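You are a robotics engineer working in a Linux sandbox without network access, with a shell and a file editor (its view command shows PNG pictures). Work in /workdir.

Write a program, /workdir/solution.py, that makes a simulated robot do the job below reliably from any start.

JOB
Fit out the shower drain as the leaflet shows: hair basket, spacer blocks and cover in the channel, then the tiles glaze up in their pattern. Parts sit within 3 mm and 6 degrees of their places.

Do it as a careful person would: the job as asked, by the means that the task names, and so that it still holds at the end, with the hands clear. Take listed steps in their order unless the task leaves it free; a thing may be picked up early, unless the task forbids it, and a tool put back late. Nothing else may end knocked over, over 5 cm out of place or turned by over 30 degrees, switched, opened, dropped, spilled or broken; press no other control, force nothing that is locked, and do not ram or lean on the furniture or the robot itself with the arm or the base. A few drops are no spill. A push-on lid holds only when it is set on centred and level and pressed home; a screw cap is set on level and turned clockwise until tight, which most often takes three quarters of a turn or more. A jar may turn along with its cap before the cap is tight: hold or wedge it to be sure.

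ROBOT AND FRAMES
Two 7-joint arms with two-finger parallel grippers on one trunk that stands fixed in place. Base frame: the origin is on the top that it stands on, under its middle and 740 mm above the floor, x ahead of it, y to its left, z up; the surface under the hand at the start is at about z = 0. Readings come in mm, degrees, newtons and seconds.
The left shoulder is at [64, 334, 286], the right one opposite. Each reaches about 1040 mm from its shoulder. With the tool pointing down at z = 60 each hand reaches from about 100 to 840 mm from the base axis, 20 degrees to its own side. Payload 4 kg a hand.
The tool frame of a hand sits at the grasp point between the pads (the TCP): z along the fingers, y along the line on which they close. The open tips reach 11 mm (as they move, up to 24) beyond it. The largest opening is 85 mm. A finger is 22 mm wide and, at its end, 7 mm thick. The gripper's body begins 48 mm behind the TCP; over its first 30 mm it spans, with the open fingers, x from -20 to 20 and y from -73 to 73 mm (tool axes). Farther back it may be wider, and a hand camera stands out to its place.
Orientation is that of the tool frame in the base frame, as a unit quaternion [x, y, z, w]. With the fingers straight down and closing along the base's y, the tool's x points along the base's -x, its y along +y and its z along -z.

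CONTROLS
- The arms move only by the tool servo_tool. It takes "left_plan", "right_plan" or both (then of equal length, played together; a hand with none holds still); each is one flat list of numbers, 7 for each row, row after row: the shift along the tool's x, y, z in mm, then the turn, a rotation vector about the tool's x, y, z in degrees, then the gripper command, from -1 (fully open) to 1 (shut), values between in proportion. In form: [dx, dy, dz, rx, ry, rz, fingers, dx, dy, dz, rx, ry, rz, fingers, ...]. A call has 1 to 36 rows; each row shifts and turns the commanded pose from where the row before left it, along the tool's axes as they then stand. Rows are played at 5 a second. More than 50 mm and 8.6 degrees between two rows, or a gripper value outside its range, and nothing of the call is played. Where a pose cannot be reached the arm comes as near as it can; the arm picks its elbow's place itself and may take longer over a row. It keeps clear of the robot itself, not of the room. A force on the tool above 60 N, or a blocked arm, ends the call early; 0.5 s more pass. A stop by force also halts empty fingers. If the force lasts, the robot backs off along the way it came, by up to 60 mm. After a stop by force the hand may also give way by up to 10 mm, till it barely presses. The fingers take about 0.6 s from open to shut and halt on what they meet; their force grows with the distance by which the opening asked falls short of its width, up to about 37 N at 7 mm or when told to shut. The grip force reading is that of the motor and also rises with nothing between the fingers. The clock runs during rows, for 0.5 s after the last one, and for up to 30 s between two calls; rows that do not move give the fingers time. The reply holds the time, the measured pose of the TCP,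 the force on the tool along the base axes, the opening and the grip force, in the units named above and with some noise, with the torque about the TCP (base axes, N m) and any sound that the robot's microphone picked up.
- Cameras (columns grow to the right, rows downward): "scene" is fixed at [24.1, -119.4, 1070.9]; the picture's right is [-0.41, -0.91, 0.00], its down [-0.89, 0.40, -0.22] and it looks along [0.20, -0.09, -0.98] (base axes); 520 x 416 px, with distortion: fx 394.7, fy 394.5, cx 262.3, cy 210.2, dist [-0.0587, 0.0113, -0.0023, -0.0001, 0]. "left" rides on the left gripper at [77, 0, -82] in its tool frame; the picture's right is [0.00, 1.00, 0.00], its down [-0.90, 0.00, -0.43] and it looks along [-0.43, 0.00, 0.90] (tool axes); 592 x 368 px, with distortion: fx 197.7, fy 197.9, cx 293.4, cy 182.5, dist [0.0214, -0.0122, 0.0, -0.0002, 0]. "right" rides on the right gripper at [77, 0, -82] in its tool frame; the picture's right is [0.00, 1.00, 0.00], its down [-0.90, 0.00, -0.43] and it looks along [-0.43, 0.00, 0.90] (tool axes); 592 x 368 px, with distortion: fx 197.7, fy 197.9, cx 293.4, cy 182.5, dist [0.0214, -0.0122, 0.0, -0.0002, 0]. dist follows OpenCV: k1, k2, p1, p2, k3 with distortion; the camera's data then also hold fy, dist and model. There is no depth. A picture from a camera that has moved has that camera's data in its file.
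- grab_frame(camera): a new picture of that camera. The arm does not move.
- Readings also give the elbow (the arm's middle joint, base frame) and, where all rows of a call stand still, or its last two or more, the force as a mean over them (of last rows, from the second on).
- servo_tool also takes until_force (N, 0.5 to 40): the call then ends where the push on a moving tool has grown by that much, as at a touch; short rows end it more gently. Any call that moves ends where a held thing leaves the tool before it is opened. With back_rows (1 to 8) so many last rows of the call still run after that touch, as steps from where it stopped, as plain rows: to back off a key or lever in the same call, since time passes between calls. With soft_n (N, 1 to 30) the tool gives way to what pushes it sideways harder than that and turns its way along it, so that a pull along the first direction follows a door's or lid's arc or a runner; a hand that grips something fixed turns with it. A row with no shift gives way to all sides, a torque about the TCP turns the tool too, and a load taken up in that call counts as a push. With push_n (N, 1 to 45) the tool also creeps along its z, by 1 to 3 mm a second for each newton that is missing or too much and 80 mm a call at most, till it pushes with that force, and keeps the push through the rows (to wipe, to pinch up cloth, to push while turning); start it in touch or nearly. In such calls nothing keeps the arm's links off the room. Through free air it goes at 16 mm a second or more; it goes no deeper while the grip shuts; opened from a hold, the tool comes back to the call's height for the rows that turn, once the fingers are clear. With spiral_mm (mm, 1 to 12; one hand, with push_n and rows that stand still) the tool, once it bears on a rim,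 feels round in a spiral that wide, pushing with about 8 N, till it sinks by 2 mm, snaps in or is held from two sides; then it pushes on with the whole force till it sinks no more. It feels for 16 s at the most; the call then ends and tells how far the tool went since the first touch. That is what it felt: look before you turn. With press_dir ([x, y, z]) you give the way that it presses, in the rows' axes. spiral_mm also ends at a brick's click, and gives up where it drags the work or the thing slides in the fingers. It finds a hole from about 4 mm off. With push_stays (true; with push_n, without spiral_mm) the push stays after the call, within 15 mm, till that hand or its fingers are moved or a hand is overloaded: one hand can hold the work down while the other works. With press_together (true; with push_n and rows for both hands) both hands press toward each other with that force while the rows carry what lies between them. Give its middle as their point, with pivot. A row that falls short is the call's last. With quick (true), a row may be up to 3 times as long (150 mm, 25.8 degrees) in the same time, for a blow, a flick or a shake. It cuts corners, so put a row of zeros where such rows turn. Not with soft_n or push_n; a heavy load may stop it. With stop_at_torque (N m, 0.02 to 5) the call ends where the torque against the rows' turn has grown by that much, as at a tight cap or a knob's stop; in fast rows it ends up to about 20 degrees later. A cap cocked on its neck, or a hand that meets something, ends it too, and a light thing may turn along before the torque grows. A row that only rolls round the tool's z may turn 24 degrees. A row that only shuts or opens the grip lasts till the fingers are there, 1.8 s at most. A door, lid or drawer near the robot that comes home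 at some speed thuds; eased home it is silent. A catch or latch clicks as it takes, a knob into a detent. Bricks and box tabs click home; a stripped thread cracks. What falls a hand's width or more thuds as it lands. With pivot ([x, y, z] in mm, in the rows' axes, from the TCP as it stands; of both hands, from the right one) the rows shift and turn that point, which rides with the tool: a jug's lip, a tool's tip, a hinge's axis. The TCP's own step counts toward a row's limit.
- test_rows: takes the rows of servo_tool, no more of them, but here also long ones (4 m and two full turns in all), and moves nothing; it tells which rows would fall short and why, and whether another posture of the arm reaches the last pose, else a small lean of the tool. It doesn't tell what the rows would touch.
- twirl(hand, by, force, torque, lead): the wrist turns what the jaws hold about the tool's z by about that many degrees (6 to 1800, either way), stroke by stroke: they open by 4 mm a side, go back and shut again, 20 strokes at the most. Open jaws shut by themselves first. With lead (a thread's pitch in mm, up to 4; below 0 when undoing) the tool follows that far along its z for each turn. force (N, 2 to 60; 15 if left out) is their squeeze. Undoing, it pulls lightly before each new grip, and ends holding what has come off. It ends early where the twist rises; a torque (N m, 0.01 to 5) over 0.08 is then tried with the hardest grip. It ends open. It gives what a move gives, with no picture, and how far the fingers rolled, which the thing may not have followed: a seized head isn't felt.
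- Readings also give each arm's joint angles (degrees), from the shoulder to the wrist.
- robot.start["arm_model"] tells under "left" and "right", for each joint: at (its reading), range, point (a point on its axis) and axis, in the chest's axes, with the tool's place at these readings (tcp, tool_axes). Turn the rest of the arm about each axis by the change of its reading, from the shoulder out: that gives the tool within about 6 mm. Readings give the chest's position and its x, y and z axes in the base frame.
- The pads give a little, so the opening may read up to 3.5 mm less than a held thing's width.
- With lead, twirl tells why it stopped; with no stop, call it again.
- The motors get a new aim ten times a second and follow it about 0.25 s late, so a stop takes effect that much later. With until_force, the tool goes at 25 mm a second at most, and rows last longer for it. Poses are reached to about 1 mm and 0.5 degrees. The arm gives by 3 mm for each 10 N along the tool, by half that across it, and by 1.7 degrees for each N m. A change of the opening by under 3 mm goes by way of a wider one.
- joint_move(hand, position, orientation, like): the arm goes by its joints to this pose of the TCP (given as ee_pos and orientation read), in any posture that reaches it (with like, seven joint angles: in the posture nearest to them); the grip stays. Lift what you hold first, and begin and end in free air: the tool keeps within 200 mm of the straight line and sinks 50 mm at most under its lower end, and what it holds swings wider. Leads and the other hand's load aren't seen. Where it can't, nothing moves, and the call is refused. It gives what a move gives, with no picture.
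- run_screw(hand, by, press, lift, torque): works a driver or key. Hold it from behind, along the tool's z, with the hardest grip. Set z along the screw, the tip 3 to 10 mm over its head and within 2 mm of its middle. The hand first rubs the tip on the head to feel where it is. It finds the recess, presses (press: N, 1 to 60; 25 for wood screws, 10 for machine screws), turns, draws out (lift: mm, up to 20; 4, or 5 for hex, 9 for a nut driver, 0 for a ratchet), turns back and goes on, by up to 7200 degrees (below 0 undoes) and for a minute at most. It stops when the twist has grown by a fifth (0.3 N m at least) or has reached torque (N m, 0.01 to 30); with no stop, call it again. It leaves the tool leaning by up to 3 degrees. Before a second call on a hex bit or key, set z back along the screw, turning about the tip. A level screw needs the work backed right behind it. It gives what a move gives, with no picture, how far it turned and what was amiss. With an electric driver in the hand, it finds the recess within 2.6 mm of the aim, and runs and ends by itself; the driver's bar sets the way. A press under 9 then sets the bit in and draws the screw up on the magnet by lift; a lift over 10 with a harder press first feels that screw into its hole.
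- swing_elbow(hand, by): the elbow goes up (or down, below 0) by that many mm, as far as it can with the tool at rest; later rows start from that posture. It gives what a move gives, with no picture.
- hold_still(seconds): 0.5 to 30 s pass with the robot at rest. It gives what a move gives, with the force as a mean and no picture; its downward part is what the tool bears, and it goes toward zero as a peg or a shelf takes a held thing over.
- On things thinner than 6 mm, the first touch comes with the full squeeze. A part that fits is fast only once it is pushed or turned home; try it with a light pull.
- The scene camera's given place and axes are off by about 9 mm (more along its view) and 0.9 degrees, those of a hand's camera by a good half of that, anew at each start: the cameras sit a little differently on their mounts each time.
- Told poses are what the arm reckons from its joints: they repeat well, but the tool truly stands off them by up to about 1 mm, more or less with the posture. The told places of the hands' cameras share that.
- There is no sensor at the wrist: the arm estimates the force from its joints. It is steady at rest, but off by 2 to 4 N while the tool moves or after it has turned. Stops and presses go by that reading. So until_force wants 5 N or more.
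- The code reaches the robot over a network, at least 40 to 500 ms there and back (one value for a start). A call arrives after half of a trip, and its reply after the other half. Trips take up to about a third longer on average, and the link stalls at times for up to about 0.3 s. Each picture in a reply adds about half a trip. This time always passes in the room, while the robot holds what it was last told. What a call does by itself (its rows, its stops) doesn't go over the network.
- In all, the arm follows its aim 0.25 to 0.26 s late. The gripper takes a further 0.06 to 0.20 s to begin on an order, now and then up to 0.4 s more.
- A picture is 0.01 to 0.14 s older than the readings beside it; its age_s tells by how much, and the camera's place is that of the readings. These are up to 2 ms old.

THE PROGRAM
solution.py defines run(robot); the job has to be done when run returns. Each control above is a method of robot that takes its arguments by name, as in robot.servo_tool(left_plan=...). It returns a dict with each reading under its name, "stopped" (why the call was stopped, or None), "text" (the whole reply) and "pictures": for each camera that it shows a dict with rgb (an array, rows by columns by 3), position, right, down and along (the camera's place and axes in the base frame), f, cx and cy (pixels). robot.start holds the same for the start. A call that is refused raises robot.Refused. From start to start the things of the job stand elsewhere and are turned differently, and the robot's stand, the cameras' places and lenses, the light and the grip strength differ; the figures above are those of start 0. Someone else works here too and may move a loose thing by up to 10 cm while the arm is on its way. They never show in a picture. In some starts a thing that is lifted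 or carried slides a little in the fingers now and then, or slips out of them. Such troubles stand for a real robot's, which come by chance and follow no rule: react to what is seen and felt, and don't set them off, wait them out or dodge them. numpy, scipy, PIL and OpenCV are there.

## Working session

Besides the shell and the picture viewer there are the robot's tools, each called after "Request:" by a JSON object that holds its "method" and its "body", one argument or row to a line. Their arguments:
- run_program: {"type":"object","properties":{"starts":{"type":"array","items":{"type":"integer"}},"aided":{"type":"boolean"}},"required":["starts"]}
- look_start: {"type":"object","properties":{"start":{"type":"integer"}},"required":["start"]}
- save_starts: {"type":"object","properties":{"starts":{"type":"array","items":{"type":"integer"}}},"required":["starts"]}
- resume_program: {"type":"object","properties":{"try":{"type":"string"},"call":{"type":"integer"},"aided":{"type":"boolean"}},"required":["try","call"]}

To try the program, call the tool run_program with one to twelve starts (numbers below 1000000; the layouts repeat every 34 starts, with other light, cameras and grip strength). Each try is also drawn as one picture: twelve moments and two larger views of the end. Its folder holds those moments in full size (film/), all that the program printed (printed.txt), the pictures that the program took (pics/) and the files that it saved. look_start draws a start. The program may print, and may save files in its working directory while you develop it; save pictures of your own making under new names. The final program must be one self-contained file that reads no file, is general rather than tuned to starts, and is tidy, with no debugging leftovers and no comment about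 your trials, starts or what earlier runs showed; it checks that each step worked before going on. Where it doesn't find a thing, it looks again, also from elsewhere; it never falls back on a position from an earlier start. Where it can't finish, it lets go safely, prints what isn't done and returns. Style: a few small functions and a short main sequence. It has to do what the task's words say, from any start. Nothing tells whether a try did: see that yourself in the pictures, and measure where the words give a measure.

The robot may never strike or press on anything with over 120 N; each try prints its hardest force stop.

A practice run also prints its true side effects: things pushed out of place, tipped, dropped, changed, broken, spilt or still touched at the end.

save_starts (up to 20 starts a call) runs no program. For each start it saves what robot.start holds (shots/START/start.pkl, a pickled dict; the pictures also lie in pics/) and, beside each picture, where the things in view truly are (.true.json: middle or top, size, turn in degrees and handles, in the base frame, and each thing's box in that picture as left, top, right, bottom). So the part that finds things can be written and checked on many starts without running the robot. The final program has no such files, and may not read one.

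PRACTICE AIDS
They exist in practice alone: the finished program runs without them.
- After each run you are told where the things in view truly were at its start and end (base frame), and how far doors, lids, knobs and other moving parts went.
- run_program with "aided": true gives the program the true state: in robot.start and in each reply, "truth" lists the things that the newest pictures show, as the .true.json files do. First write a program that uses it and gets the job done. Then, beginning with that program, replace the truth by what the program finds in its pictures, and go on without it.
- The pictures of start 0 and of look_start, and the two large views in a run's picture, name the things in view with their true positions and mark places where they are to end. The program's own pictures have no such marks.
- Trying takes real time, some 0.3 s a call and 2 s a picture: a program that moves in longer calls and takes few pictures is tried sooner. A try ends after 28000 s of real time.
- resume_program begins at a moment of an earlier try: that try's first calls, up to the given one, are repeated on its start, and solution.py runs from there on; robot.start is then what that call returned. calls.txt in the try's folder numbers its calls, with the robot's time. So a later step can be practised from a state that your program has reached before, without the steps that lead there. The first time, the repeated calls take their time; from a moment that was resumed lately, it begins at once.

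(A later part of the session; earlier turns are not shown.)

```bash
cd /workdir; ls dev dev/src; wc -l dev/src/*.py
```

```text
dev:
a.png
b.png
ba1.py
ba2.py
base.py
build.sh
c.png
cam.py
held.pkl
load.py
m0.png
m18.png
m27.png
m9.png
meas.py
meas2.py
meas3.py
montage.py
mount10.pkl
mount14.pkl
mount3.pkl
mount31.pkl
off3.npy
show.py
solution_009.py
solution_011.py
src
src_012
src_016
src_017
t1.py
t10.py
t11.py
t12.py
t13.py
t14.py
t15.py
t16.py
t17.py
t18.py
t19.py
t2.py
t20.py
t21.py
t22.py
t23.py
t24.py
t25.py
t26.py
t27.py
t28.py
t29.py
t3.py
t30.py
t31.py
t32.py
t33.py
t34.py
t35.py
t36.py
t37.py
t38.py
t39.py
t4.py
t40.py
t41.py
t42.py
t43.py
t44.py
t45.py
t46.py
t5.py
t6.py
t7.py
t8.py
t9.py
tail_debug.py
tail_drop.py
tail_survey.py
tail_x1.py
tail_x2.py
tkin.py
v.png
v1.png
v2.png
view.py
views3.pkl

dev/src:
a_geom.py
b_arm.py
c_route.py
d_view.py
e_model.py
ee_calib.py
f_scene.py
g_plan.py
h_act.py
  109 dev/src/a_geom.py
  177 dev/src/b_arm.py
   50 dev/src/c_route.py
   96 dev/src/d_view.py
  267 dev/src/e_model.py
   58 dev/src/ee_calib.py
  146 dev/src/f_scene.py
  165 dev/src/g_plan.py
  357 dev/src/h_act.py
 1425 total
```

```bash
cd /workdir; cat dev/src/a_geom.py dev/src/b_arm.py dev/src/c_route.py
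```

```text
"""Fit out a tile-in shower drain: hair basket, spacer blocks, cover, then the tiles.

Lengths are in mm and angles in degrees; a pose is a 4 x 4 matrix in the base frame.
"""
from copy import copy
from dataclasses import dataclass, field, replace

import cv2
import numpy as np
from scipy import ndimage
from scipy.optimize import least_squares
from scipy.spatial.transform import Rotation


class Trouble(Exception):
    """A step did not work out."""


# ---------------------------------------------------------------- poses and solids

def shift(x=0.0, y=0.0, z=0.0):
    offset = np.stack(np.broadcast_arrays(x, y, z), -1)
    pose = np.tile(np.eye(4), offset.shape[:-1] + (1, 1))
    pose[..., :3, 3] = offset
    return pose


def turn(axis, angle):
    angle = np.radians(angle)
    i, j = {'x': (1, 2), 'y': (2, 0), 'z': (0, 1)}[axis]
    pose = np.tile(np.eye(4), np.shape(angle) + (1, 1))
    pose[..., i, i] = pose[..., j, j] = np.cos(angle)
    pose[..., j, i], pose[..., i, j] = np.sin(angle), -np.sin(angle)
    return pose


def flat(x, y, z=0.0, yaw=0.0):
    return shift(x, y, z) @ turn('z', yaw)


def pointing_down(yaw=0.0, tilt=0.0):
    """Tool axes; the camera is on the side opposite to yaw, and a tilt lowers it."""
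    return turn('z', yaw) @ turn('y', 180.0 - np.asarray(tilt))


def from_steps(steps):
    """Poses from shifts and rotation vectors."""
    steps = np.asarray(steps, float)
    pose = shift(steps[..., 0], steps[..., 1], steps[..., 2])
    pose[..., :3, :3] = Rotation.from_rotvec(steps[..., 3:].copy(), degrees=True).as_matrix()
    return pose


def to_steps(pose):
    return np.r_[pose[:3, 3], Rotation.from_matrix(pose[:3, :3]).as_rotvec(degrees=True)]


def inv(pose):
    return np.linalg.inv(pose)


def apply(pose, points):
    return np.asarray(points) @ np.swapaxes(pose[..., :3, :3], -1, -2) + pose[..., None, :3, 3]


def yaw_of(pose):
    return np.degrees(np.arctan2(pose[..., 1, 0], pose[..., 0, 0]))


def apart(a, b):
    """Distance between two poses as seen from above."""
    return np.linalg.norm(a[..., :2, 3] - b[..., :2, 3], axis=-1)


@dataclass
class Solid:
    """A box, grown all round by a radius."""
    pose: np.ndarray
    half: tuple
    radius: float = 0.0

    def distance(self, points):
        over = np.abs((points - self.pose[:3, 3]) @ self.pose[:3, :3]) - self.half
        outside = np.sqrt((np.maximum(over, 0) ** 2).sum(-1))
        return outside + np.minimum(over.max(-1), 0) - self.radius

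    def hides(self, eye, points):
        """Whether the solid stands between the eye and each of the points."""
        eye, points = apply(inv(self.pose), [eye]), apply(inv(self.pose), points)
        faces = np.multiply.outer((-1, 1), np.add(self.half, self.radius + 1))[:, None]
        shares = (faces - eye) / (points - eye + 1e-9)
        return shares.min(0).max(-1).clip(0) < shares.max(0).min(-1).clip(None, 0.98)


def box(half_x, half_y, bottom, top, x=0.0, y=0.0):
    return Solid(shift(x, y, (bottom + top) / 2), (half_x, half_y, (top - bottom) / 2))


def grown(solids, margin):
    return [replace(solid, radius=solid.radius + margin) for solid in solids]


def rod(a, b, radius):
    a, b = np.asarray(a, float), np.asarray(b, float)
    pose = shift(*(a + b) / 2)
    pose[:3, :3] = Rotation.align_vectors(b - a, [0, 0, 1])[0].as_matrix()
    return Solid(pose, (0, 0, np.linalg.norm(b - a) / 2), radius)


# ---------------------------------------------------------------- the arms

SIDE = {'left': 1, 'right': -1}
BASE_X, BASE_Y, SHOULDER_Z = 60.0, 330.0, 285.7
UPPER_ARM, FOREARM, WRIST = 420.8, 314.4, 309.6
SHOULDER_OFFSET, ELBOW_OFFSET = 11.8, -12.8
JOINT_LOW = np.array([-175, -126, -175, 2, -175, -117, -175])
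JOINT_HIGH = np.array([175, 126, 175, 145, 175, 117, 175])
WIDE_OPEN = 85.0
BERTH = 17.0        # the gap that the robot keeps to its own body
OPEN_TABLE = shift(280, -100, 170) @ pointing_down()
POST = [rod((0, 0, 0), (0, 0, 40), 44), Solid(shift(-12, 0, 92), (93, 27, 13)),
        rod((-72, 0, 90), (-72, 0, 100), 36), rod((0, 0, 100), (-240, 0, 1000), 21)]


def other(hand):
    return 'left' if hand == 'right' else 'right'


def tip_reach(opening):
    """How far the finger tips stand out beyond the TCP."""
    return float(np.interp(opening, [0, 21, 43, 56, 70, 85], [24, 24, 22, 20, 16.4, 11]))


def forward(hand, q):
    """Shoulder, elbow and wrist points and the tool's pose for joint angles."""
    s, q = SIDE[hand], np.moveaxis(np.asarray(q, float), -1, 0)
    shoulder = (shift(BASE_X, s * BASE_Y, SHOULDER_Z) @ turn('z', -s * q[0])
                @ shift(y=s * SHOULDER_OFFSET))
    elbow = (shoulder @ turn('y', q[1]) @ turn('z', s * q[2])
             @ shift(0, s * ELBOW_OFFSET, UPPER_ARM))
    wrist = elbow @ turn('y', q[3]) @ shift(z=FOREARM)
    tool = (wrist @ turn('z', s * q[4]) @ turn('y', q[5]) @ turn('z', s * q[6] + 180)
            @ shift(z=WRIST))
    return shoulder[..., :3, 3], elbow[..., :3, 3], wrist[..., :3, 3], tool


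def inverse(hand, tool):
    """Elbow-up joint angles for tool poses, and the degrees left to the nearest joint limit."""
    s = SIDE[hand]
    wrist = (tool @ shift(z=-WRIST))[..., :3, 3] - (BASE_X, s * BASE_Y, SHOULDER_Z)
    x, y, z = np.moveaxis(wrist, -1, 0)
    aside = s * (SHOULDER_OFFSET + ELBOW_OFFSET)
    out = np.sqrt(np.maximum(x * x + y * y - aside ** 2, 1))
    heading = np.degrees(np.arctan2(y, x) - np.arctan2(aside, out))
    cosine = (out * out + z * z - UPPER_ARM ** 2 - FOREARM ** 2) / (2 * UPPER_ARM * FOREARM)
    bend = np.arccos(np.clip(cosine, -1, 1))
    lean = np.degrees(np.arctan2(out, z) - np.arctan2(FOREARM * np.sin(bend),
                                                      UPPER_ARM + FOREARM * np.cos(bend)))
    bend = np.degrees(bend)
    rest = turn('y', -lean - bend) @ turn('z', -heading) @ tool @ turn('z', 180)
    sign = np.where(rest[..., 0, 2] < 0, -1, 1)
    roll = np.degrees(np.arctan2(sign * rest[..., 1, 2], sign * rest[..., 0, 2]))
    pitch = sign * np.degrees(np.arccos(np.clip(rest[..., 2, 2], -1, 1)))
    spin = np.degrees(np.arctan2(sign * rest[..., 2, 1], -sign * rest[..., 2, 0]))
    q = np.stack([-s * heading, lean, 0 * lean, bend, s * roll, pitch, s * spin], -1)
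    room = np.minimum(q - JOINT_LOW, JOINT_HIGH - q).min(-1)
    return q, np.minimum(room, bend - 15)


def hand_balls(opening):
    """Balls (x, y, z, radius) in the tool frame that fill the hand and its line of sight."""
    gap, tip = opening / 2, tip_reach(opening)
    knuckle = np.array([gap + 25.5, tip - 51])
    crank = np.array([55, -63.5]) + (np.sqrt(gap) * 1.1, -0.55 * gap)
    finger = [(x, gap + 3.5, tip - z, 3.5) for x in (-7.5, 0, 7.5) for z in (3.5, 10)]
    finger += [(side * x, y, z, r) for side in (1, -1) for x, y, z, r in (
        (5, gap + 6, tip - 19, 6.5), (4, gap + 11, tip - 31, 9), (13, gap + 7.5, tip - 44.5, 7),
        *((7, *knuckle + t * (crank - knuckle), 6.5) for t in np.linspace(0, 1, 5)))]
    finger += [(0, 18, -68, 22), (0, 38, -85, 19), (82, 7, -100, 22), (45, 20, -205, 34)]
    body = [(0, 0, -112, 42), (-40, 0, -100, 20), (55, 0, -118, 14)]
    body += [(0, 0, z, 44) for z in (-155, -200, -250)]
    sight = [(60, 0, -60, 10), (42, 0, -36, 10)]
    return np.array(finger + [(x, -y, z, r) for x, y, z, r in finger] + body + sight, float)


def arm_solids(hand, q):
    """Base column, upper arm, forearm, wrist and gripper of an arm."""
    shoulder, elbow, wrist, tool = forward(hand, q)
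    body, camera = apply(tool, [(0, 0, -20), (80, 0, -100)])
    return [rod((BASE_X, SIDE[hand] * BASE_Y, 0), (BASE_X, SIDE[hand] * BASE_Y, 260), 47),
            rod(shoulder, elbow, 56), rod(elbow, wrist, 50), rod(wrist, body, 70),
            rod(body, camera, 35)]


def robot_solids(hand, q):
    """The camera post and a resting arm, as the other arm has to keep clear of them."""
    return grown(POST[:-1], 3) + grown(POST[-1:] + arm_solids(hand, q), BERTH)


def clearance(hand, q, balls, solids):
    """Distances from an arm and its hand's balls to its own base and to each solid (last axis)."""
    shoulder, elbow, wrist, tool = forward(hand, q)
    at_hand = apply(tool, balls[:, :3])
    links = [a + t * (b - a) for a, b in ((shoulder, elbow), (elbow, wrist))
             for t in (0.25, 0.5, 0.75, 1)]
    points = np.concatenate([at_hand, np.stack(links, -2)], -2)
    radii = np.r_[balls[:, 3], [50] * len(links)]
    column = arm_solids(hand, np.zeros(7))[0]
    gaps = [(column.distance(at_hand) - balls[:, 3]).min(-1) - BERTH]
    gaps += [(solid.distance(points) - radii).min(-1) for solid in solids]
    return np.stack(gaps, -1)


class Arm:
    """Commands and readings of one arm; `shared` holds the robot's latest reply."""

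    def __init__(self, robot, hand, shared):
        self.robot, self.hand, self.shared = robot, hand, shared
        self.aim, self.asked = self.tool, WIDE_OPEN
        picture = shared['pictures'][hand]
        camera = shift(*picture['position'])
        axes = np.array([picture['right'], picture['down'], picture['along']], float).T
        camera[:3, :3] = Rotation.from_matrix(axes).as_matrix()
        self.mount = inv(self.tool) @ camera

    def reading(self, name):
        return np.array(self.shared[f'{self.hand}_{name}'], float)

    @property
    def tool(self):
        pose = shift(*self.reading('ee_pos'))
        pose[:3, :3] = Rotation.from_quat(self.reading('orientation')).as_matrix()
        return pose

    @property
    def joints(self):
        return self.reading('joint angles')

    @property
    def opening(self):
        return float(self.reading('opening'))

    def call(self, control, aim, **arguments):
        """Run a control; tell whether the tool came to the aim."""
        try:
            self.shared.update(control(**arguments))
        except self.robot.Refused:
            return False
        miss = to_steps(inv(aim) @ self.tool)
        arrived = (not self.shared['stopped'] and np.linalg.norm(miss[:3]) < 3
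                   and np.linalg.norm(miss[3:]) < 2)
        self.aim = aim if arrived else self.tool
        return arrived

    def rows(self, goal, pace):
        whole = to_steps(inv(self.aim) @ goal)
        count = int(min(34, 1 + max(np.linalg.norm(whole[:3]) / pace,
                                    np.linalg.norm(whole[3:]) / 5)))
        way = from_steps(np.linspace(0, 1, count + 1)[:, None] * whole)
        fingers = 1 - 2 * self.asked / WIDE_OPEN
        return [float(value) for step in inv(way[:-1]) @ way[1:]
                for value in (*to_steps(step), fingers)]

    def slide(self, goal, pace=20.0, **guard):
        """Move the tool in a straight line, by `pace` a row."""
        plan = {f'{self.hand}_plan': self.rows(goal, pace)}
        return self.call(self.robot.servo_tool, goal, **plan, **guard)

    def steer(self, goal, pace=20.0, **guard):
        """Slide, allowing for most of the way by which the tool now stands off its aim."""
        offset = from_steps(0.7 * to_steps(inv(self.tool) @ self.aim))
        return self.slide(goal @ offset, pace, **guard)

    def fingers(self, opening):
        self.asked = float(np.clip(opening, 0, WIDE_OPEN))
        plan = {f'{self.hand}_plan': self.rows(self.aim, 1.0) * 3}
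        self.call(self.robot.servo_tool, self.aim, **plan)

    def swing(self, q):
        """Move by the joints to a posture."""
        goal = forward(self.hand, q)[3]
        quaternion = Rotation.from_matrix(goal[:3, :3]).as_quat()
        return self.call(self.robot.joint_move, goal, hand=self.hand, like=q.tolist(),
                         position=goal[:3, 3].tolist(), orientation=quaternion.tolist())


def sweep(a, b):
    """Postures along the joints' straight way, close enough to test for collisions."""
    count = 2 + int((np.abs(b - a) * (10, 10, 6, 9, 5, 6, 2.5)).max() / 12)
    return np.linspace(a, b, count)


def stopovers(hand, start, goal):
    """Postures round a way's ends, its middle and the open table, the nearest first."""
    anchors = np.r_[np.linspace(start, goal, 3), [inverse(hand, OPEN_TABLE)[0]]]
    anchors[3, 6] = anchors[1, 6]
    rise, reach, heading = np.reshape(np.meshgrid([0, 40, 100, 180, 260], [0, 70, 150],
                                                  np.arange(8) * np.pi / 4), (3, -1))
    order = [k for k in np.argsort(rise + 1.2 * reach) if reach[k] or not heading[k]]
    offsets = shift(reach * np.cos(heading), reach * np.sin(heading), rise)[order, None]
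    postures, room = inverse(hand, offsets @ forward(hand, anchors)[3])
    return postures[room > 1]


def route(hand, start, goal, balls, solids):
    """Postures that lead to the goal clear of the solids, or None."""
    needed = np.minimum(12, clearance(hand, np.array([start, goal]), balls, solids).min(0) - 2)

    def clear(a, b):
        return (clearance(hand, sweep(a, b), balls, solids) >= needed).all()

    def extend(ways, q):
        nearest = ways[:1] + sorted(ways[1:], key=lambda way: len(sweep(way[-1], q)))[:3]
        return next(([way + [q]] for way in nearest if clear(way[-1], q)), [])

    onward, backward = [[start]], [[goal]]
    for q in [goal, *stopovers(hand, start, goal)]:
        there, back = extend(onward, q), extend(backward, q)
        if there and back:
            return there[0][1:] + back[0][-2::-1]
        onward, backward = onward + there, backward + back
    return None


def follow(arm, postures):
    """Go through the postures in swings short enough to stay near their chords."""
    for goal in postures:
        start = arm.joints
        if np.abs(goal - start).max() < 1:
            continue
        count = 1 + int(abs(goal[0] + goal[2] - start[0] - start[2]) / 60)
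        if not all(arm.swing(q) for q in np.linspace(start, goal, count + 1)[1:]):
            return False
    return True
```

```bash
cd /workdir; cat dev/src/d_view.py dev/src/e_model.py dev/src/ee_calib.py
```

```text
# ---------------------------------------------------------------- pictures

ZOOM = 2
LATTICE = np.reshape(np.meshgrid(*[np.linspace(-1, 1, 9)] * 3), (3, -1)).T
SPOKES = LATTICE / np.maximum(np.linalg.norm(LATTICE, axis=1, keepdims=True), 1e-6)


class View:
    """An undistorted, enlarged picture of a hand camera."""

    def __init__(self, arm, picture, blockers):
        self.arm, self.tool = arm, arm.tool
        self.blockers = blockers + finger_solids(self.tool, arm.opening)
        lens = np.array([[picture['f'], 0, picture['cx']],
                         [0, picture.get('fy', picture['f']), picture['cy']], [0, 0, 1]])
        self.lens = np.diag([ZOOM, ZOOM, 1]) @ lens
        rgb = np.ascontiguousarray(picture['rgb'], np.uint8)
        self.size = (ZOOM * rgb.shape[1], ZOOM * rgb.shape[0])
        maps = cv2.initUndistortRectifyMap(lens, np.array(picture.get('dist', [0.0] * 5), float),
                                           None, self.lens, self.size, cv2.CV_32FC1)
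        self.rgb = cv2.remap(rgb, *maps, cv2.INTER_CUBIC)
        framed = cv2.remap(np.ones(rgb.shape[:2], np.uint8), *maps, cv2.INTER_NEAREST)
        self.framed = cv2.erode(framed, np.ones((9, 9)), borderValue=0)
        self.uncover([])

    @property
    def camera(self):
        return self.tool @ self.arm.mount

    def pixels(self, points, pose=np.eye(4)):
        """Where points, given in the frame of one pose or of several, lie in the picture."""
        onto = np.float32(self.lens @ (inv(self.camera) @ pose)[..., :3, :])
        local = onto[..., :3] @ np.float32(points).T + onto[..., 3:]
        column, row, depth = np.moveaxis(local, -2, 0)
        return np.stack([column / depth.clip(1), row / depth.clip(1)], -1)

    def sample(self, pixels, image=None):
        image = self.rgb if image is None else image
        grid = np.asarray(pixels, np.float32).reshape(-1, pixels.shape[-2], 2)
        values = cv2.remap(image, grid, None, cv2.INTER_LINEAR)
        return values.reshape(pixels.shape[:-1] + image.shape[2:])

    def from_above(self, frame, size, image=None):
        """The picture laid onto a plane; `frame` takes (column, row) to the base frame."""
        warp = self.lens @ (inv(self.camera) @ frame)[:3, [0, 1, 3]]
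        laid = cv2.warpPerspective(self.rgb if image is None else image, warp, size,
                                   flags=cv2.INTER_LINEAR | cv2.WARP_INVERSE_MAP)
        column, row = np.meshgrid(np.arange(size[0]), np.arange(size[1]), sparse=True)
        laid[warp[2, 0] * column + warp[2, 1] * row + warp[2, 2] < 1] = 0
        return laid

    def uncover(self, solids):
        """Mark as open the pixels that look past the robot and past these solids."""
        self.open, to_camera = self.framed.copy(), inv(self.camera)
        for solid in self.blockers + solids:
            points = apply(solid.pose, LATTICE * solid.half + SPOKES * solid.radius)
            points = points[apply(to_camera, points)[:, 2] > 8]
            if len(points):
                cv2.fillConvexPoly(self.open, cv2.convexHull(np.int32(self.pixels(points))), 0)


def finger_solids(tool, opening):
    """What the gripper hides from its own camera."""
    gap, tip = opening / 2, tip_reach(opening)
    parts = [box(22, 80, -90, -46)]
    for side in (1, -1):
        parts += [box(11.5, 4.5, tip - 38, tip - 1, y=side * (gap + 3.5)),
                  box(8, 5, tip - 38, tip - 8, y=side * (gap + 9)),
                  box(20, 9, -60, tip - 37, y=side * (gap + 7)),
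                  box(15, 30, -60, tip - 42, y=side * (gap + 20))]
    return [Solid(tool @ part.pose, part.half, 0.7) for part in parts]


def ground(area, z, cell):
    """Frame and size of a grid that covers the area (x0, x1, y0, y1) at a height."""
    x0, x1, y0, y1 = area
    frame = shift(x0, y0, z) @ np.diag([cell, cell, 1, 1])
    return frame, (int((x1 - x0) / cell), int((y1 - y0) / cell))


def tint(rgb):
    """Red over green and green over blue, as logarithms."""
    return -np.diff(np.log(np.float32(rgb) + 10), axis=-1)


def bare_table(view, frame, size):
    """Where the view shows the table's own colour, and where it shows the plane at all."""
    laid, seen = view.from_above(frame, size), view.from_above(frame, size, view.open) > 0
    warm, light = tint(cv2.blur(laid, (3, 3))), laid.mean(-1)
    likely = seen & (warm.min(-1) > 0.08) & (light > 90)
    if not likely.any():
        return likely, seen
    usual = np.median(warm[likely], 0)
    share = warm / usual
    return (seen & (share.min(-1) > 0.5) & (share.max(-1) < 2.4)
            & (light > 0.4 * np.median(light[likely]))), seen


# ---------------------------------------------------------------- shapes of the things
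# A shape is a list of edge points: place, direction, the way its face looks, group and shade.
# Groups 0 to 3 are the four sides, group 4 is a telling mark and group 5 is faint detail.
# Inner faces of steel look dark: shade is 1 if such a face is over the edge, -1 if under it.

UP = (0, 0, 1)


def line(a, b, facing=UP, group=0, shade=0):
    a, b = np.array(a, float), np.array(b, float)
    length = np.linalg.norm(b - a)
    count = int(min(length / 2, 60))
    return [(*a + t * (b - a), *(b - a) / length, *facing, group, shade)
            for t in (np.arange(count) + 0.5) / count]


def rectangle(half_x, half_y, z, walls=0, shade=0):
    """Four edges, of a top face or (walls 1, -1) of outer or inner walls."""
    corners = [(half_x, -half_y, z), (half_x, half_y, z), (-half_x, half_y, z), (-half_x, -half_y, z)]
    outward = np.array([(1, 0, 0), (0, 1, 0), (-1, 0, 0), (0, -1, 0)])
    return [point for k in range(4) for point in line(
        corners[k], corners[(k + 1) % 4], walls * outward[k] if walls else UP, k, shade)]


def circle(radius, z, x=0.0, walls=0, group=None, count=32):
    angles = 2 * np.pi * np.arange(count) / count
    return [(x + radius * c, radius * s, z, -s, c, 0, *((c, s, 0) if walls else UP),
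             4 * k // count if group is None else group, 0)
            for k, (c, s) in enumerate(zip(np.cos(angles), np.sin(angles)))]


def printed(a, b, group):
    """A line on a leaflet, between points given across and up its face."""
    return line(*apply(LEAN, [(0, *a), (0, *b)]), -LEAN[:3, 0], group)


@dataclass(eq=False)
class Kind:
    """A kind of thing. Its frame stands in the middle of its foot, with y across the grip."""
    name: str
    edges: list
    body: list
    level: float            # height of the outline that it is searched by
    symmetry: float = 180   # the turn after which it looks the same; 0 if round
    grips: tuple = ()       # place of the finger tips and width; the first is the one to fit it by
    touch: tuple = ()       # where a finger presses on it to drag it

    def __post_init__(self):
        self.edges = np.array(self.edges, float)
        self.radius = np.linalg.norm(self.edges[:, :2], axis=1).max()

    def spread(self, across, up=0.0, tip=0.0):
        """Doubt about a pose, as shifts and turns that move the edges by these lengths."""
        degrees = 45 / self.radius
        return np.array([across, across, up, tip * 1.5, tip * degrees,
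                         across * degrees * bool(self.symmetry)])

    def close_spread(self, across):
        """The doubt that one close look can settle; it does not show the ends of a long thing."""
        return self.spread(across) * (self.radius < 100, 1, 1, 1, 1, 1)


BASKET_Z, FLOOR_Z, COVER_Z, RIM_Z = 12.0, 46.0, 60.0, 62.0
PIN_X, CELL_PITCH, CELL_FLOOR = 110.0, 49.0, 4.0
PATTERN = ('green', 'white', 'blue')        # from the middle of the cover to its ends
TINTS = {'green': (-0.18, 0.33), 'white': (0.05, 0.08), 'blue': (-0.25, -0.28), 'orange': (0.6, 0.9)}
LEAN = turn('y', 30)
TILE = Kind('tile', rectangle(22.2, 22.2, 10.7) + rectangle(22.2, 22.2, 0.3, walls=1),
            [box(22.5, 22.5, 0, 11)], 10.7, 90, [(shift(z=3.5), 45)], (0, 0, 11))
SPACER = Kind('spacer block', rectangle(28.8, 10.8, 13.8) + rectangle(28.8, 10.8, 0.2, walls=1)
              + circle(3.7, 13.8, 16, group=4, count=12) + circle(3.7, 13.8, -16, group=4, count=12),
              [box(29, 11, 0, 14)], 13.8, 180, [(shift(z=3.5), 22), (flat(0, 0, 3.5, 90), 58)],
              (0, 0, 14))
BASKET = Kind('hair basket', circle(20.5, 26) + circle(18, 26) + circle(20, 0, walls=1)
              + circle(7, 45.2, group=4, count=20),
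              [box(19, 19, 0, 26), box(7, 7, 26, 46)], 26, 0, [(shift(z=35), 14)])
RIBS = [point for x in CELL_PITCH * np.arange(-2, 3) for side in (1, -1)
        for z, shade in ((CELL_FLOOR, 1), (7, -1))
        for point in line((x + side, -20, z), (x + side, 20, z), (side, 0, 0), 5, shade)]
COVER = Kind('cover', rectangle(149, 26.5, 8.5) + rectangle(149, 26.5, 0, walls=1) + RIBS
             + rectangle(146, 23.5, 8.5, walls=-1, shade=-1) + rectangle(146, 23.5, 8.5, walls=1)
             + rectangle(146, 23.5, CELL_FLOOR, walls=-1, shade=1),
             [box(149, 26.5, 0, 8.5)], 8.5, 180, [(shift(z=2.5), 53)], (CELL_PITCH / 2, 0, CELL_FLOOR))
CHANNEL = Kind('channel', rectangle(156, 36, RIM_Z) + rectangle(153, 33, RIM_Z, walls=1)
               + rectangle(153, 33, RIM_Z, walls=-1, shade=-1)
               + rectangle(153, 33, FLOOR_Z, walls=-1) + circle(22.3, FLOOR_Z, group=4, count=48)
               + line((-157, 45, FLOOR_Z), (157, 45, FLOOR_Z), (0, 1, 0.6), 1)
               + line((-157, -45, FLOOR_Z), (157, -45, FLOOR_Z), (0, -1, 0.6), 3),
               [box(180, 47, 0, 10), box(157, 45, 0, FLOOR_Z)]
               + [box(156, 1.5, FLOOR_Z, RIM_Z, y=y) for y in (-34.5, 34.5)]
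               + [box(1.5, 36, FLOOR_Z, RIM_Z, x=x) for x in (-154.5, 154.5)], RIM_Z)
LEAFLET = Kind('leaflet', printed((-210, 6.5), (0, 6.5), 0) + printed((0, 6.5), (210, 6.5), 2)
               + printed((210, 6.5), (210, 200), 1) + printed((-210, 6.5), (-210, 200), 3),
               [Solid(LEAN @ shift(3, 0, 157), (3, 210, 150), 2), box(98, 210, 0, 5, x=100)],
               6.5 * LEAN[2, 2])


@dataclass(eq=False)
class Thing:
    kind: Kind
    pose: np.ndarray
    colour: str = ''
    gauged: dict = field(default_factory=dict)      # its pose as each hand measured it
    tiled: list = field(default_factory=list)       # the seats on it that hold a tile

    @property
    def name(self):
        return f'{self.colour} {self.kind.name}'.strip()

    @property
    def shape(self):
        """Its kind, with the faces of the tiles that it holds."""
        face = np.array(rectangle(22.2, 22.2, TILE.level))
        faces = [np.c_[apply(seat, face[:, :3]), face[:, 3:9], np.tile((5, 0), (len(face), 1))]
                 for seat in self.tiled]
        return replace(self.kind, edges=np.concatenate([self.kind.edges, *faces]))

    @property
    def solids(self):
        return [Solid(self.pose @ solid.pose, solid.half, solid.radius) for solid in self.kind.body]

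    @property
    def points(self):
        """Points that fill its bounds."""
        return np.concatenate([apply(solid.pose, LATTICE * solid.half) for solid in self.solids])


# ---------------------------------------------------------------- finding and measuring

def visible(kind, pose, view, screens):
    """The edge points that a view shows, and the directions across them, from dark to light."""
    points, eye = apply(pose, kind.edges[:, :3]), view.camera[:3, 3]
    along, facing = kind.edges[:, 3:6] @ pose[:3, :3].T, kind.edges[:, 6:9] @ pose[:3, :3].T
    pixels = view.pixels(points)
    keep = (((facing * (eye - points)).sum(1) > 0.08 * np.linalg.norm(eye - points, axis=1))
            & (view.sample(pixels, view.open) > 0))
    for solid in screens:
        keep &= ~solid.hides(eye, points)
    across = (view.pixels(points + along) - pixels)[:, ::-1] * (1, -1)
    darkward = view.pixels(points + kind.edges[:, 10:] * pose[:3, 2]) - pixels
    across[(across * darkward).sum(1) > 0] *= -1
    across /= np.linalg.norm(across, axis=1, keepdims=True) + 1e-9
    return kind.edges[keep], across[keep]


def step_across(view, pixels, across, shaded=False):
    """The change of colour over edge points; over shaded ones only a rise counts."""
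    across = np.float32(across)
    rise = np.float32(view.sample(pixels + across)) - view.sample(pixels - across)
    least = np.outer(np.where(shaded, 0, -255), np.ones(3)).astype(np.float32)
    return np.sqrt(np.square(np.maximum(rise, least)) @ np.ones(3, np.float32))


def fit(kind, pose, views, spread, screens=(), rounds=12):
    """The pose near this one at which the shape's edges lie best on the pictures' edges."""
    seen = [(view, *visible(kind, pose, view, screens)) for view in views]
    seen = [entry for entry in seen if len(entry[1]) > 8]
    free = np.flatnonzero(spread)
    if not (seen and len(free)):
        return pose
    spread = np.array(spread, float)[free]
    mean, scatter = np.zeros(len(free)), np.diag(spread ** 2)
    random = np.random.default_rng(0)
    steps = np.zeros((60 * len(free), 6))
    for _ in range(rounds):
        steps[:, free] = random.multivariate_normal(mean, scatter, len(steps))
        score = -3 * ((steps[:, free] / spread) ** 2).sum(1)
        poses = pose @ from_steps(steps)
        for view, edges, across in seen:
            pixels = view.pixels(edges[:, :3], poses)
            width = np.maximum(0.5 * (pixels[:30] * across).sum(-1).std(0), 0.6 * ZOOM)[:, None]
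            score += np.sqrt(step_across(view, pixels, across * width, edges[:, 10]) + 6).sum(-1)
        best = steps[np.argsort(-score)[:len(steps) // 8]][:, free]
        mean, scatter = best.mean(0), 0.15 * scatter + 1.2 * np.cov(best.T).reshape(scatter.shape)
    steps[0, free] = mean
    return pose @ from_steps(steps[0])


def match(kind, pose, views, screens):
    """Mean strength of the pictures' edges under the shape's edges."""
    strengths = [0.0]
    for view in views:
        edges, across = visible(kind, pose, view, screens)
        if len(edges):
            pixels = view.pixels(edges[:, :3], pose)
            strengths += list(np.sqrt(step_across(view, pixels, 0.6 * ZOOM * across, edges[:, 10])))
    return np.mean(strengths)


def support(kind, pose, views, screens=()):
    """Share of each group of the shape's edges that the pictures bear out; nan where unseen."""
    hits, counts = np.zeros(6), np.zeros(6)
    for view in views:
        edges, across = visible(kind, pose, view, screens)
        if len(edges):
            pixels = view.pixels(edges[:, :3], pose)
            over = step_across(view, pixels, ZOOM * across, edges[:, 10])
            lengthwise = step_across(view, pixels, ZOOM * across[:, ::-1] * (1, -1))
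            group = edges[:, 9].astype(int)
            hits += np.bincount(group, over > 14 + 2 * lengthwise, 6)
            counts += np.bincount(group, minlength=6)
    return np.where(counts > 3, (hits + 4) / (counts + 6), np.nan)[:5]


def belief(kind, pose, views, screens=(), groups=3):
    """From 0 to 1, how surely the thing is there: its weakest edges count most."""
    shares = support(kind, pose, views, screens)
    shares = np.sort(shares[~np.isnan(shares)])
    return (2 * shares[:2].mean() + shares.mean()) / 3 if len(shares) >= groups else 0.0


def edge_field(views, frame, size):
    """Mean direction of the edges that the views show on a plane, as cos and sin of twice it."""
    total, count = np.zeros((2, size[1], size[0]), np.float32), 0.3
    for view in views:
        laid = np.float32(view.from_above(frame, size))
        dx, dy = cv2.Sobel(laid, -1, 1, 0) / 4, cv2.Sobel(laid, -1, 0, 1) / 4
        xx, xy, yy = (dx * dx).sum(-1), (dx * dy).sum(-1), (dy * dy).sum(-1)
        seen = cv2.erode(view.from_above(frame, size, view.open), np.ones((3, 3)))
        total += seen * np.array([xx - yy, 2 * xy]) / (xx + yy + 35 ** 2)
        count = count + seen
    return total / count


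def scan(kind, views, area, z=0.0, most=12, cell=2.0):
    """The likeliest poses, standing at a height, for a shape's outline."""
    frame, size = ground(area, z + kind.level, cell)
    directions = edge_field(views, frame, size)
    outline = kind.edges[np.isclose(kind.edges[:, 2], kind.level)]
    radius = int(kind.radius / cell) + 2
    span = 15 if kind is LEAFLET else max(kind.symmetry, 0.1) / 2
    yaws = np.arange(-span, span, 120 / radius)
    weights = np.bincount(outline[:, 9].astype(int))[outline[:, 9].astype(int)] ** -0.5
    best, best_yaw = np.zeros((2, size[1], size[0]), np.float32)
    for yaw in yaws:
        column, row, _ = np.int32(np.round(apply(turn('z', yaw), outline[:, :3]) / cell)).T + radius
        normal = np.arctan2(outline[:, 4], outline[:, 3]) + np.radians(yaw + 90)
        kernels = np.zeros((2, 2 * radius + 1, 2 * radius + 1), np.float32)
        for kernel, wave in zip(kernels, (np.cos(2 * normal), np.sin(2 * normal))):
            np.add.at(kernel, (row, column), wave * weights / weights.sum())
        score = sum(cv2.filter2D(part, -1, kernel, borderType=cv2.BORDER_CONSTANT)
                    for part, kernel in zip(directions, kernels))
        best_yaw[score > best] = yaw
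        best = np.maximum(best, score)
    rows, columns = np.nonzero((best == cv2.dilate(best, np.ones((13, 13)))) & (best > 0.15))
    order = np.argsort(-best[rows, columns])[:most]
    return [flat(area[0] + cell * c, area[2] + cell * r, z, float(best_yaw[r, c]))
            for r, c in zip(rows[order], columns[order])]


def colour_of(kind, pose, views, screens):
    """The colour of a tile or block, from the view with the least glare on it."""
    if kind not in (TILE, SPACER):
        return ''
    points = apply(pose, LATTICE[::4] * kind.body[0].half * (0.65, 0.65, 0) + (0, 0, kind.level))
    colours = []
    for view in views:
        pixels = view.pixels(points)
        keep = view.sample(pixels, view.open) > 0
        for solid in screens:
            keep &= ~solid.hides(view.camera[:3, 3], points)
        if keep.mean() > 0.5:
            colours.append(np.median(view.sample(pixels)[keep], 0))
    seen = tint(min(colours, key=sum, default=(255, 255, 255)))
    return min(TINTS, key=lambda name: np.linalg.norm(seen - TINTS[name]))


# ---------------------------------------------------------------- camera calibration

TIP_Z = 10.5
FINGERS = Kind('fingers', [point for y in (42.5, -42.5) for point in
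                           line((-10.6, y, TIP_Z - 22), (-10.6, y, TIP_Z - 1), (0, 0, -1))
                           + line((-10, y, TIP_Z), (8, y, TIP_Z), (0, 0, -1))], [], 0)


def finger_offset(views):
    """How far the open fingers seem to stand off their place, in the tool's frame."""
    offsets = []
    for view in map(copy, views):
        view.open = view.framed
        pose = fit(FINGERS, view.tool, [view], (6, 6, 6, 0, 0, 0), rounds=18)
        offsets.append((inv(view.tool) @ pose)[:3, 3])
    return np.median(offsets, 0)


def table_features(view):
    """Places, rays and descriptions of marks in the table top."""
    x, y = view.tool[:2, 3]
    frame, size = ground((x - 350, x + 350, y - 350, y + 350), 0, 1.0)
    mask = cv2.erode(np.uint8(bare_table(view, frame, size)[0]), np.ones((11, 11)))
    grey = cv2.cvtColor(view.from_above(frame, size), cv2.COLOR_RGB2GRAY)
    keys, looks = cv2.SIFT_create(contrastThreshold=0.008).detectAndCompute(grey, mask)
    spots = apply(frame, np.reshape([(*key.pt, 0) for key in keys], (-1, 3)))
    return view.tool, spots, apply(inv(view.camera), spots), looks


def calibrate(arm, views):
    """Find how the camera sits: the fingers must look right and the table's marks must agree."""
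    arm.mount = shift(*-finger_offset(views)) @ arm.mount
    features, pairs = [f for f in map(table_features, views) if len(f[1]) > 5], []
    for k, (a, spots_a, rays_a, looks_a) in enumerate(features):
        for b, spots_b, rays_b, looks_b in features[:k]:
            matches = cv2.BFMatcher(crossCheck=True).match(looks_a, looks_b)
            i, j, unlike = np.array([(m.queryIdx, m.trainIdx, m.distance) for m in matches], int).T
            keep = (unlike < 250) & (np.linalg.norm(spots_a[i] - spots_b[j], axis=1) < 45)
            pairs.append((a, rays_a[i[keep]], b, rays_b[j[keep]]))

    def turned(angles):
        return from_steps((0, 0, TIP_Z, *angles)) @ shift(z=-TIP_Z) @ arm.mount

    def on_table(camera, rays):
        rays = rays @ camera[:3, :3].T
        return camera[:2, 3] - rays[:, :2] * camera[2, 3] / rays[:, 2:]

    def misses(angles):
        mount = turned(angles)
        return np.concatenate([(on_table(a @ mount, p) - on_table(b @ mount, q)).ravel()
                               for a, p, b, q in pairs] + [angles / 2])

    angles = np.zeros(3)
    for scale in (5.0, 0.7):
        angles = least_squares(misses, angles, loss='cauchy', f_scale=scale).x
    arm.mount = turned(angles)
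```

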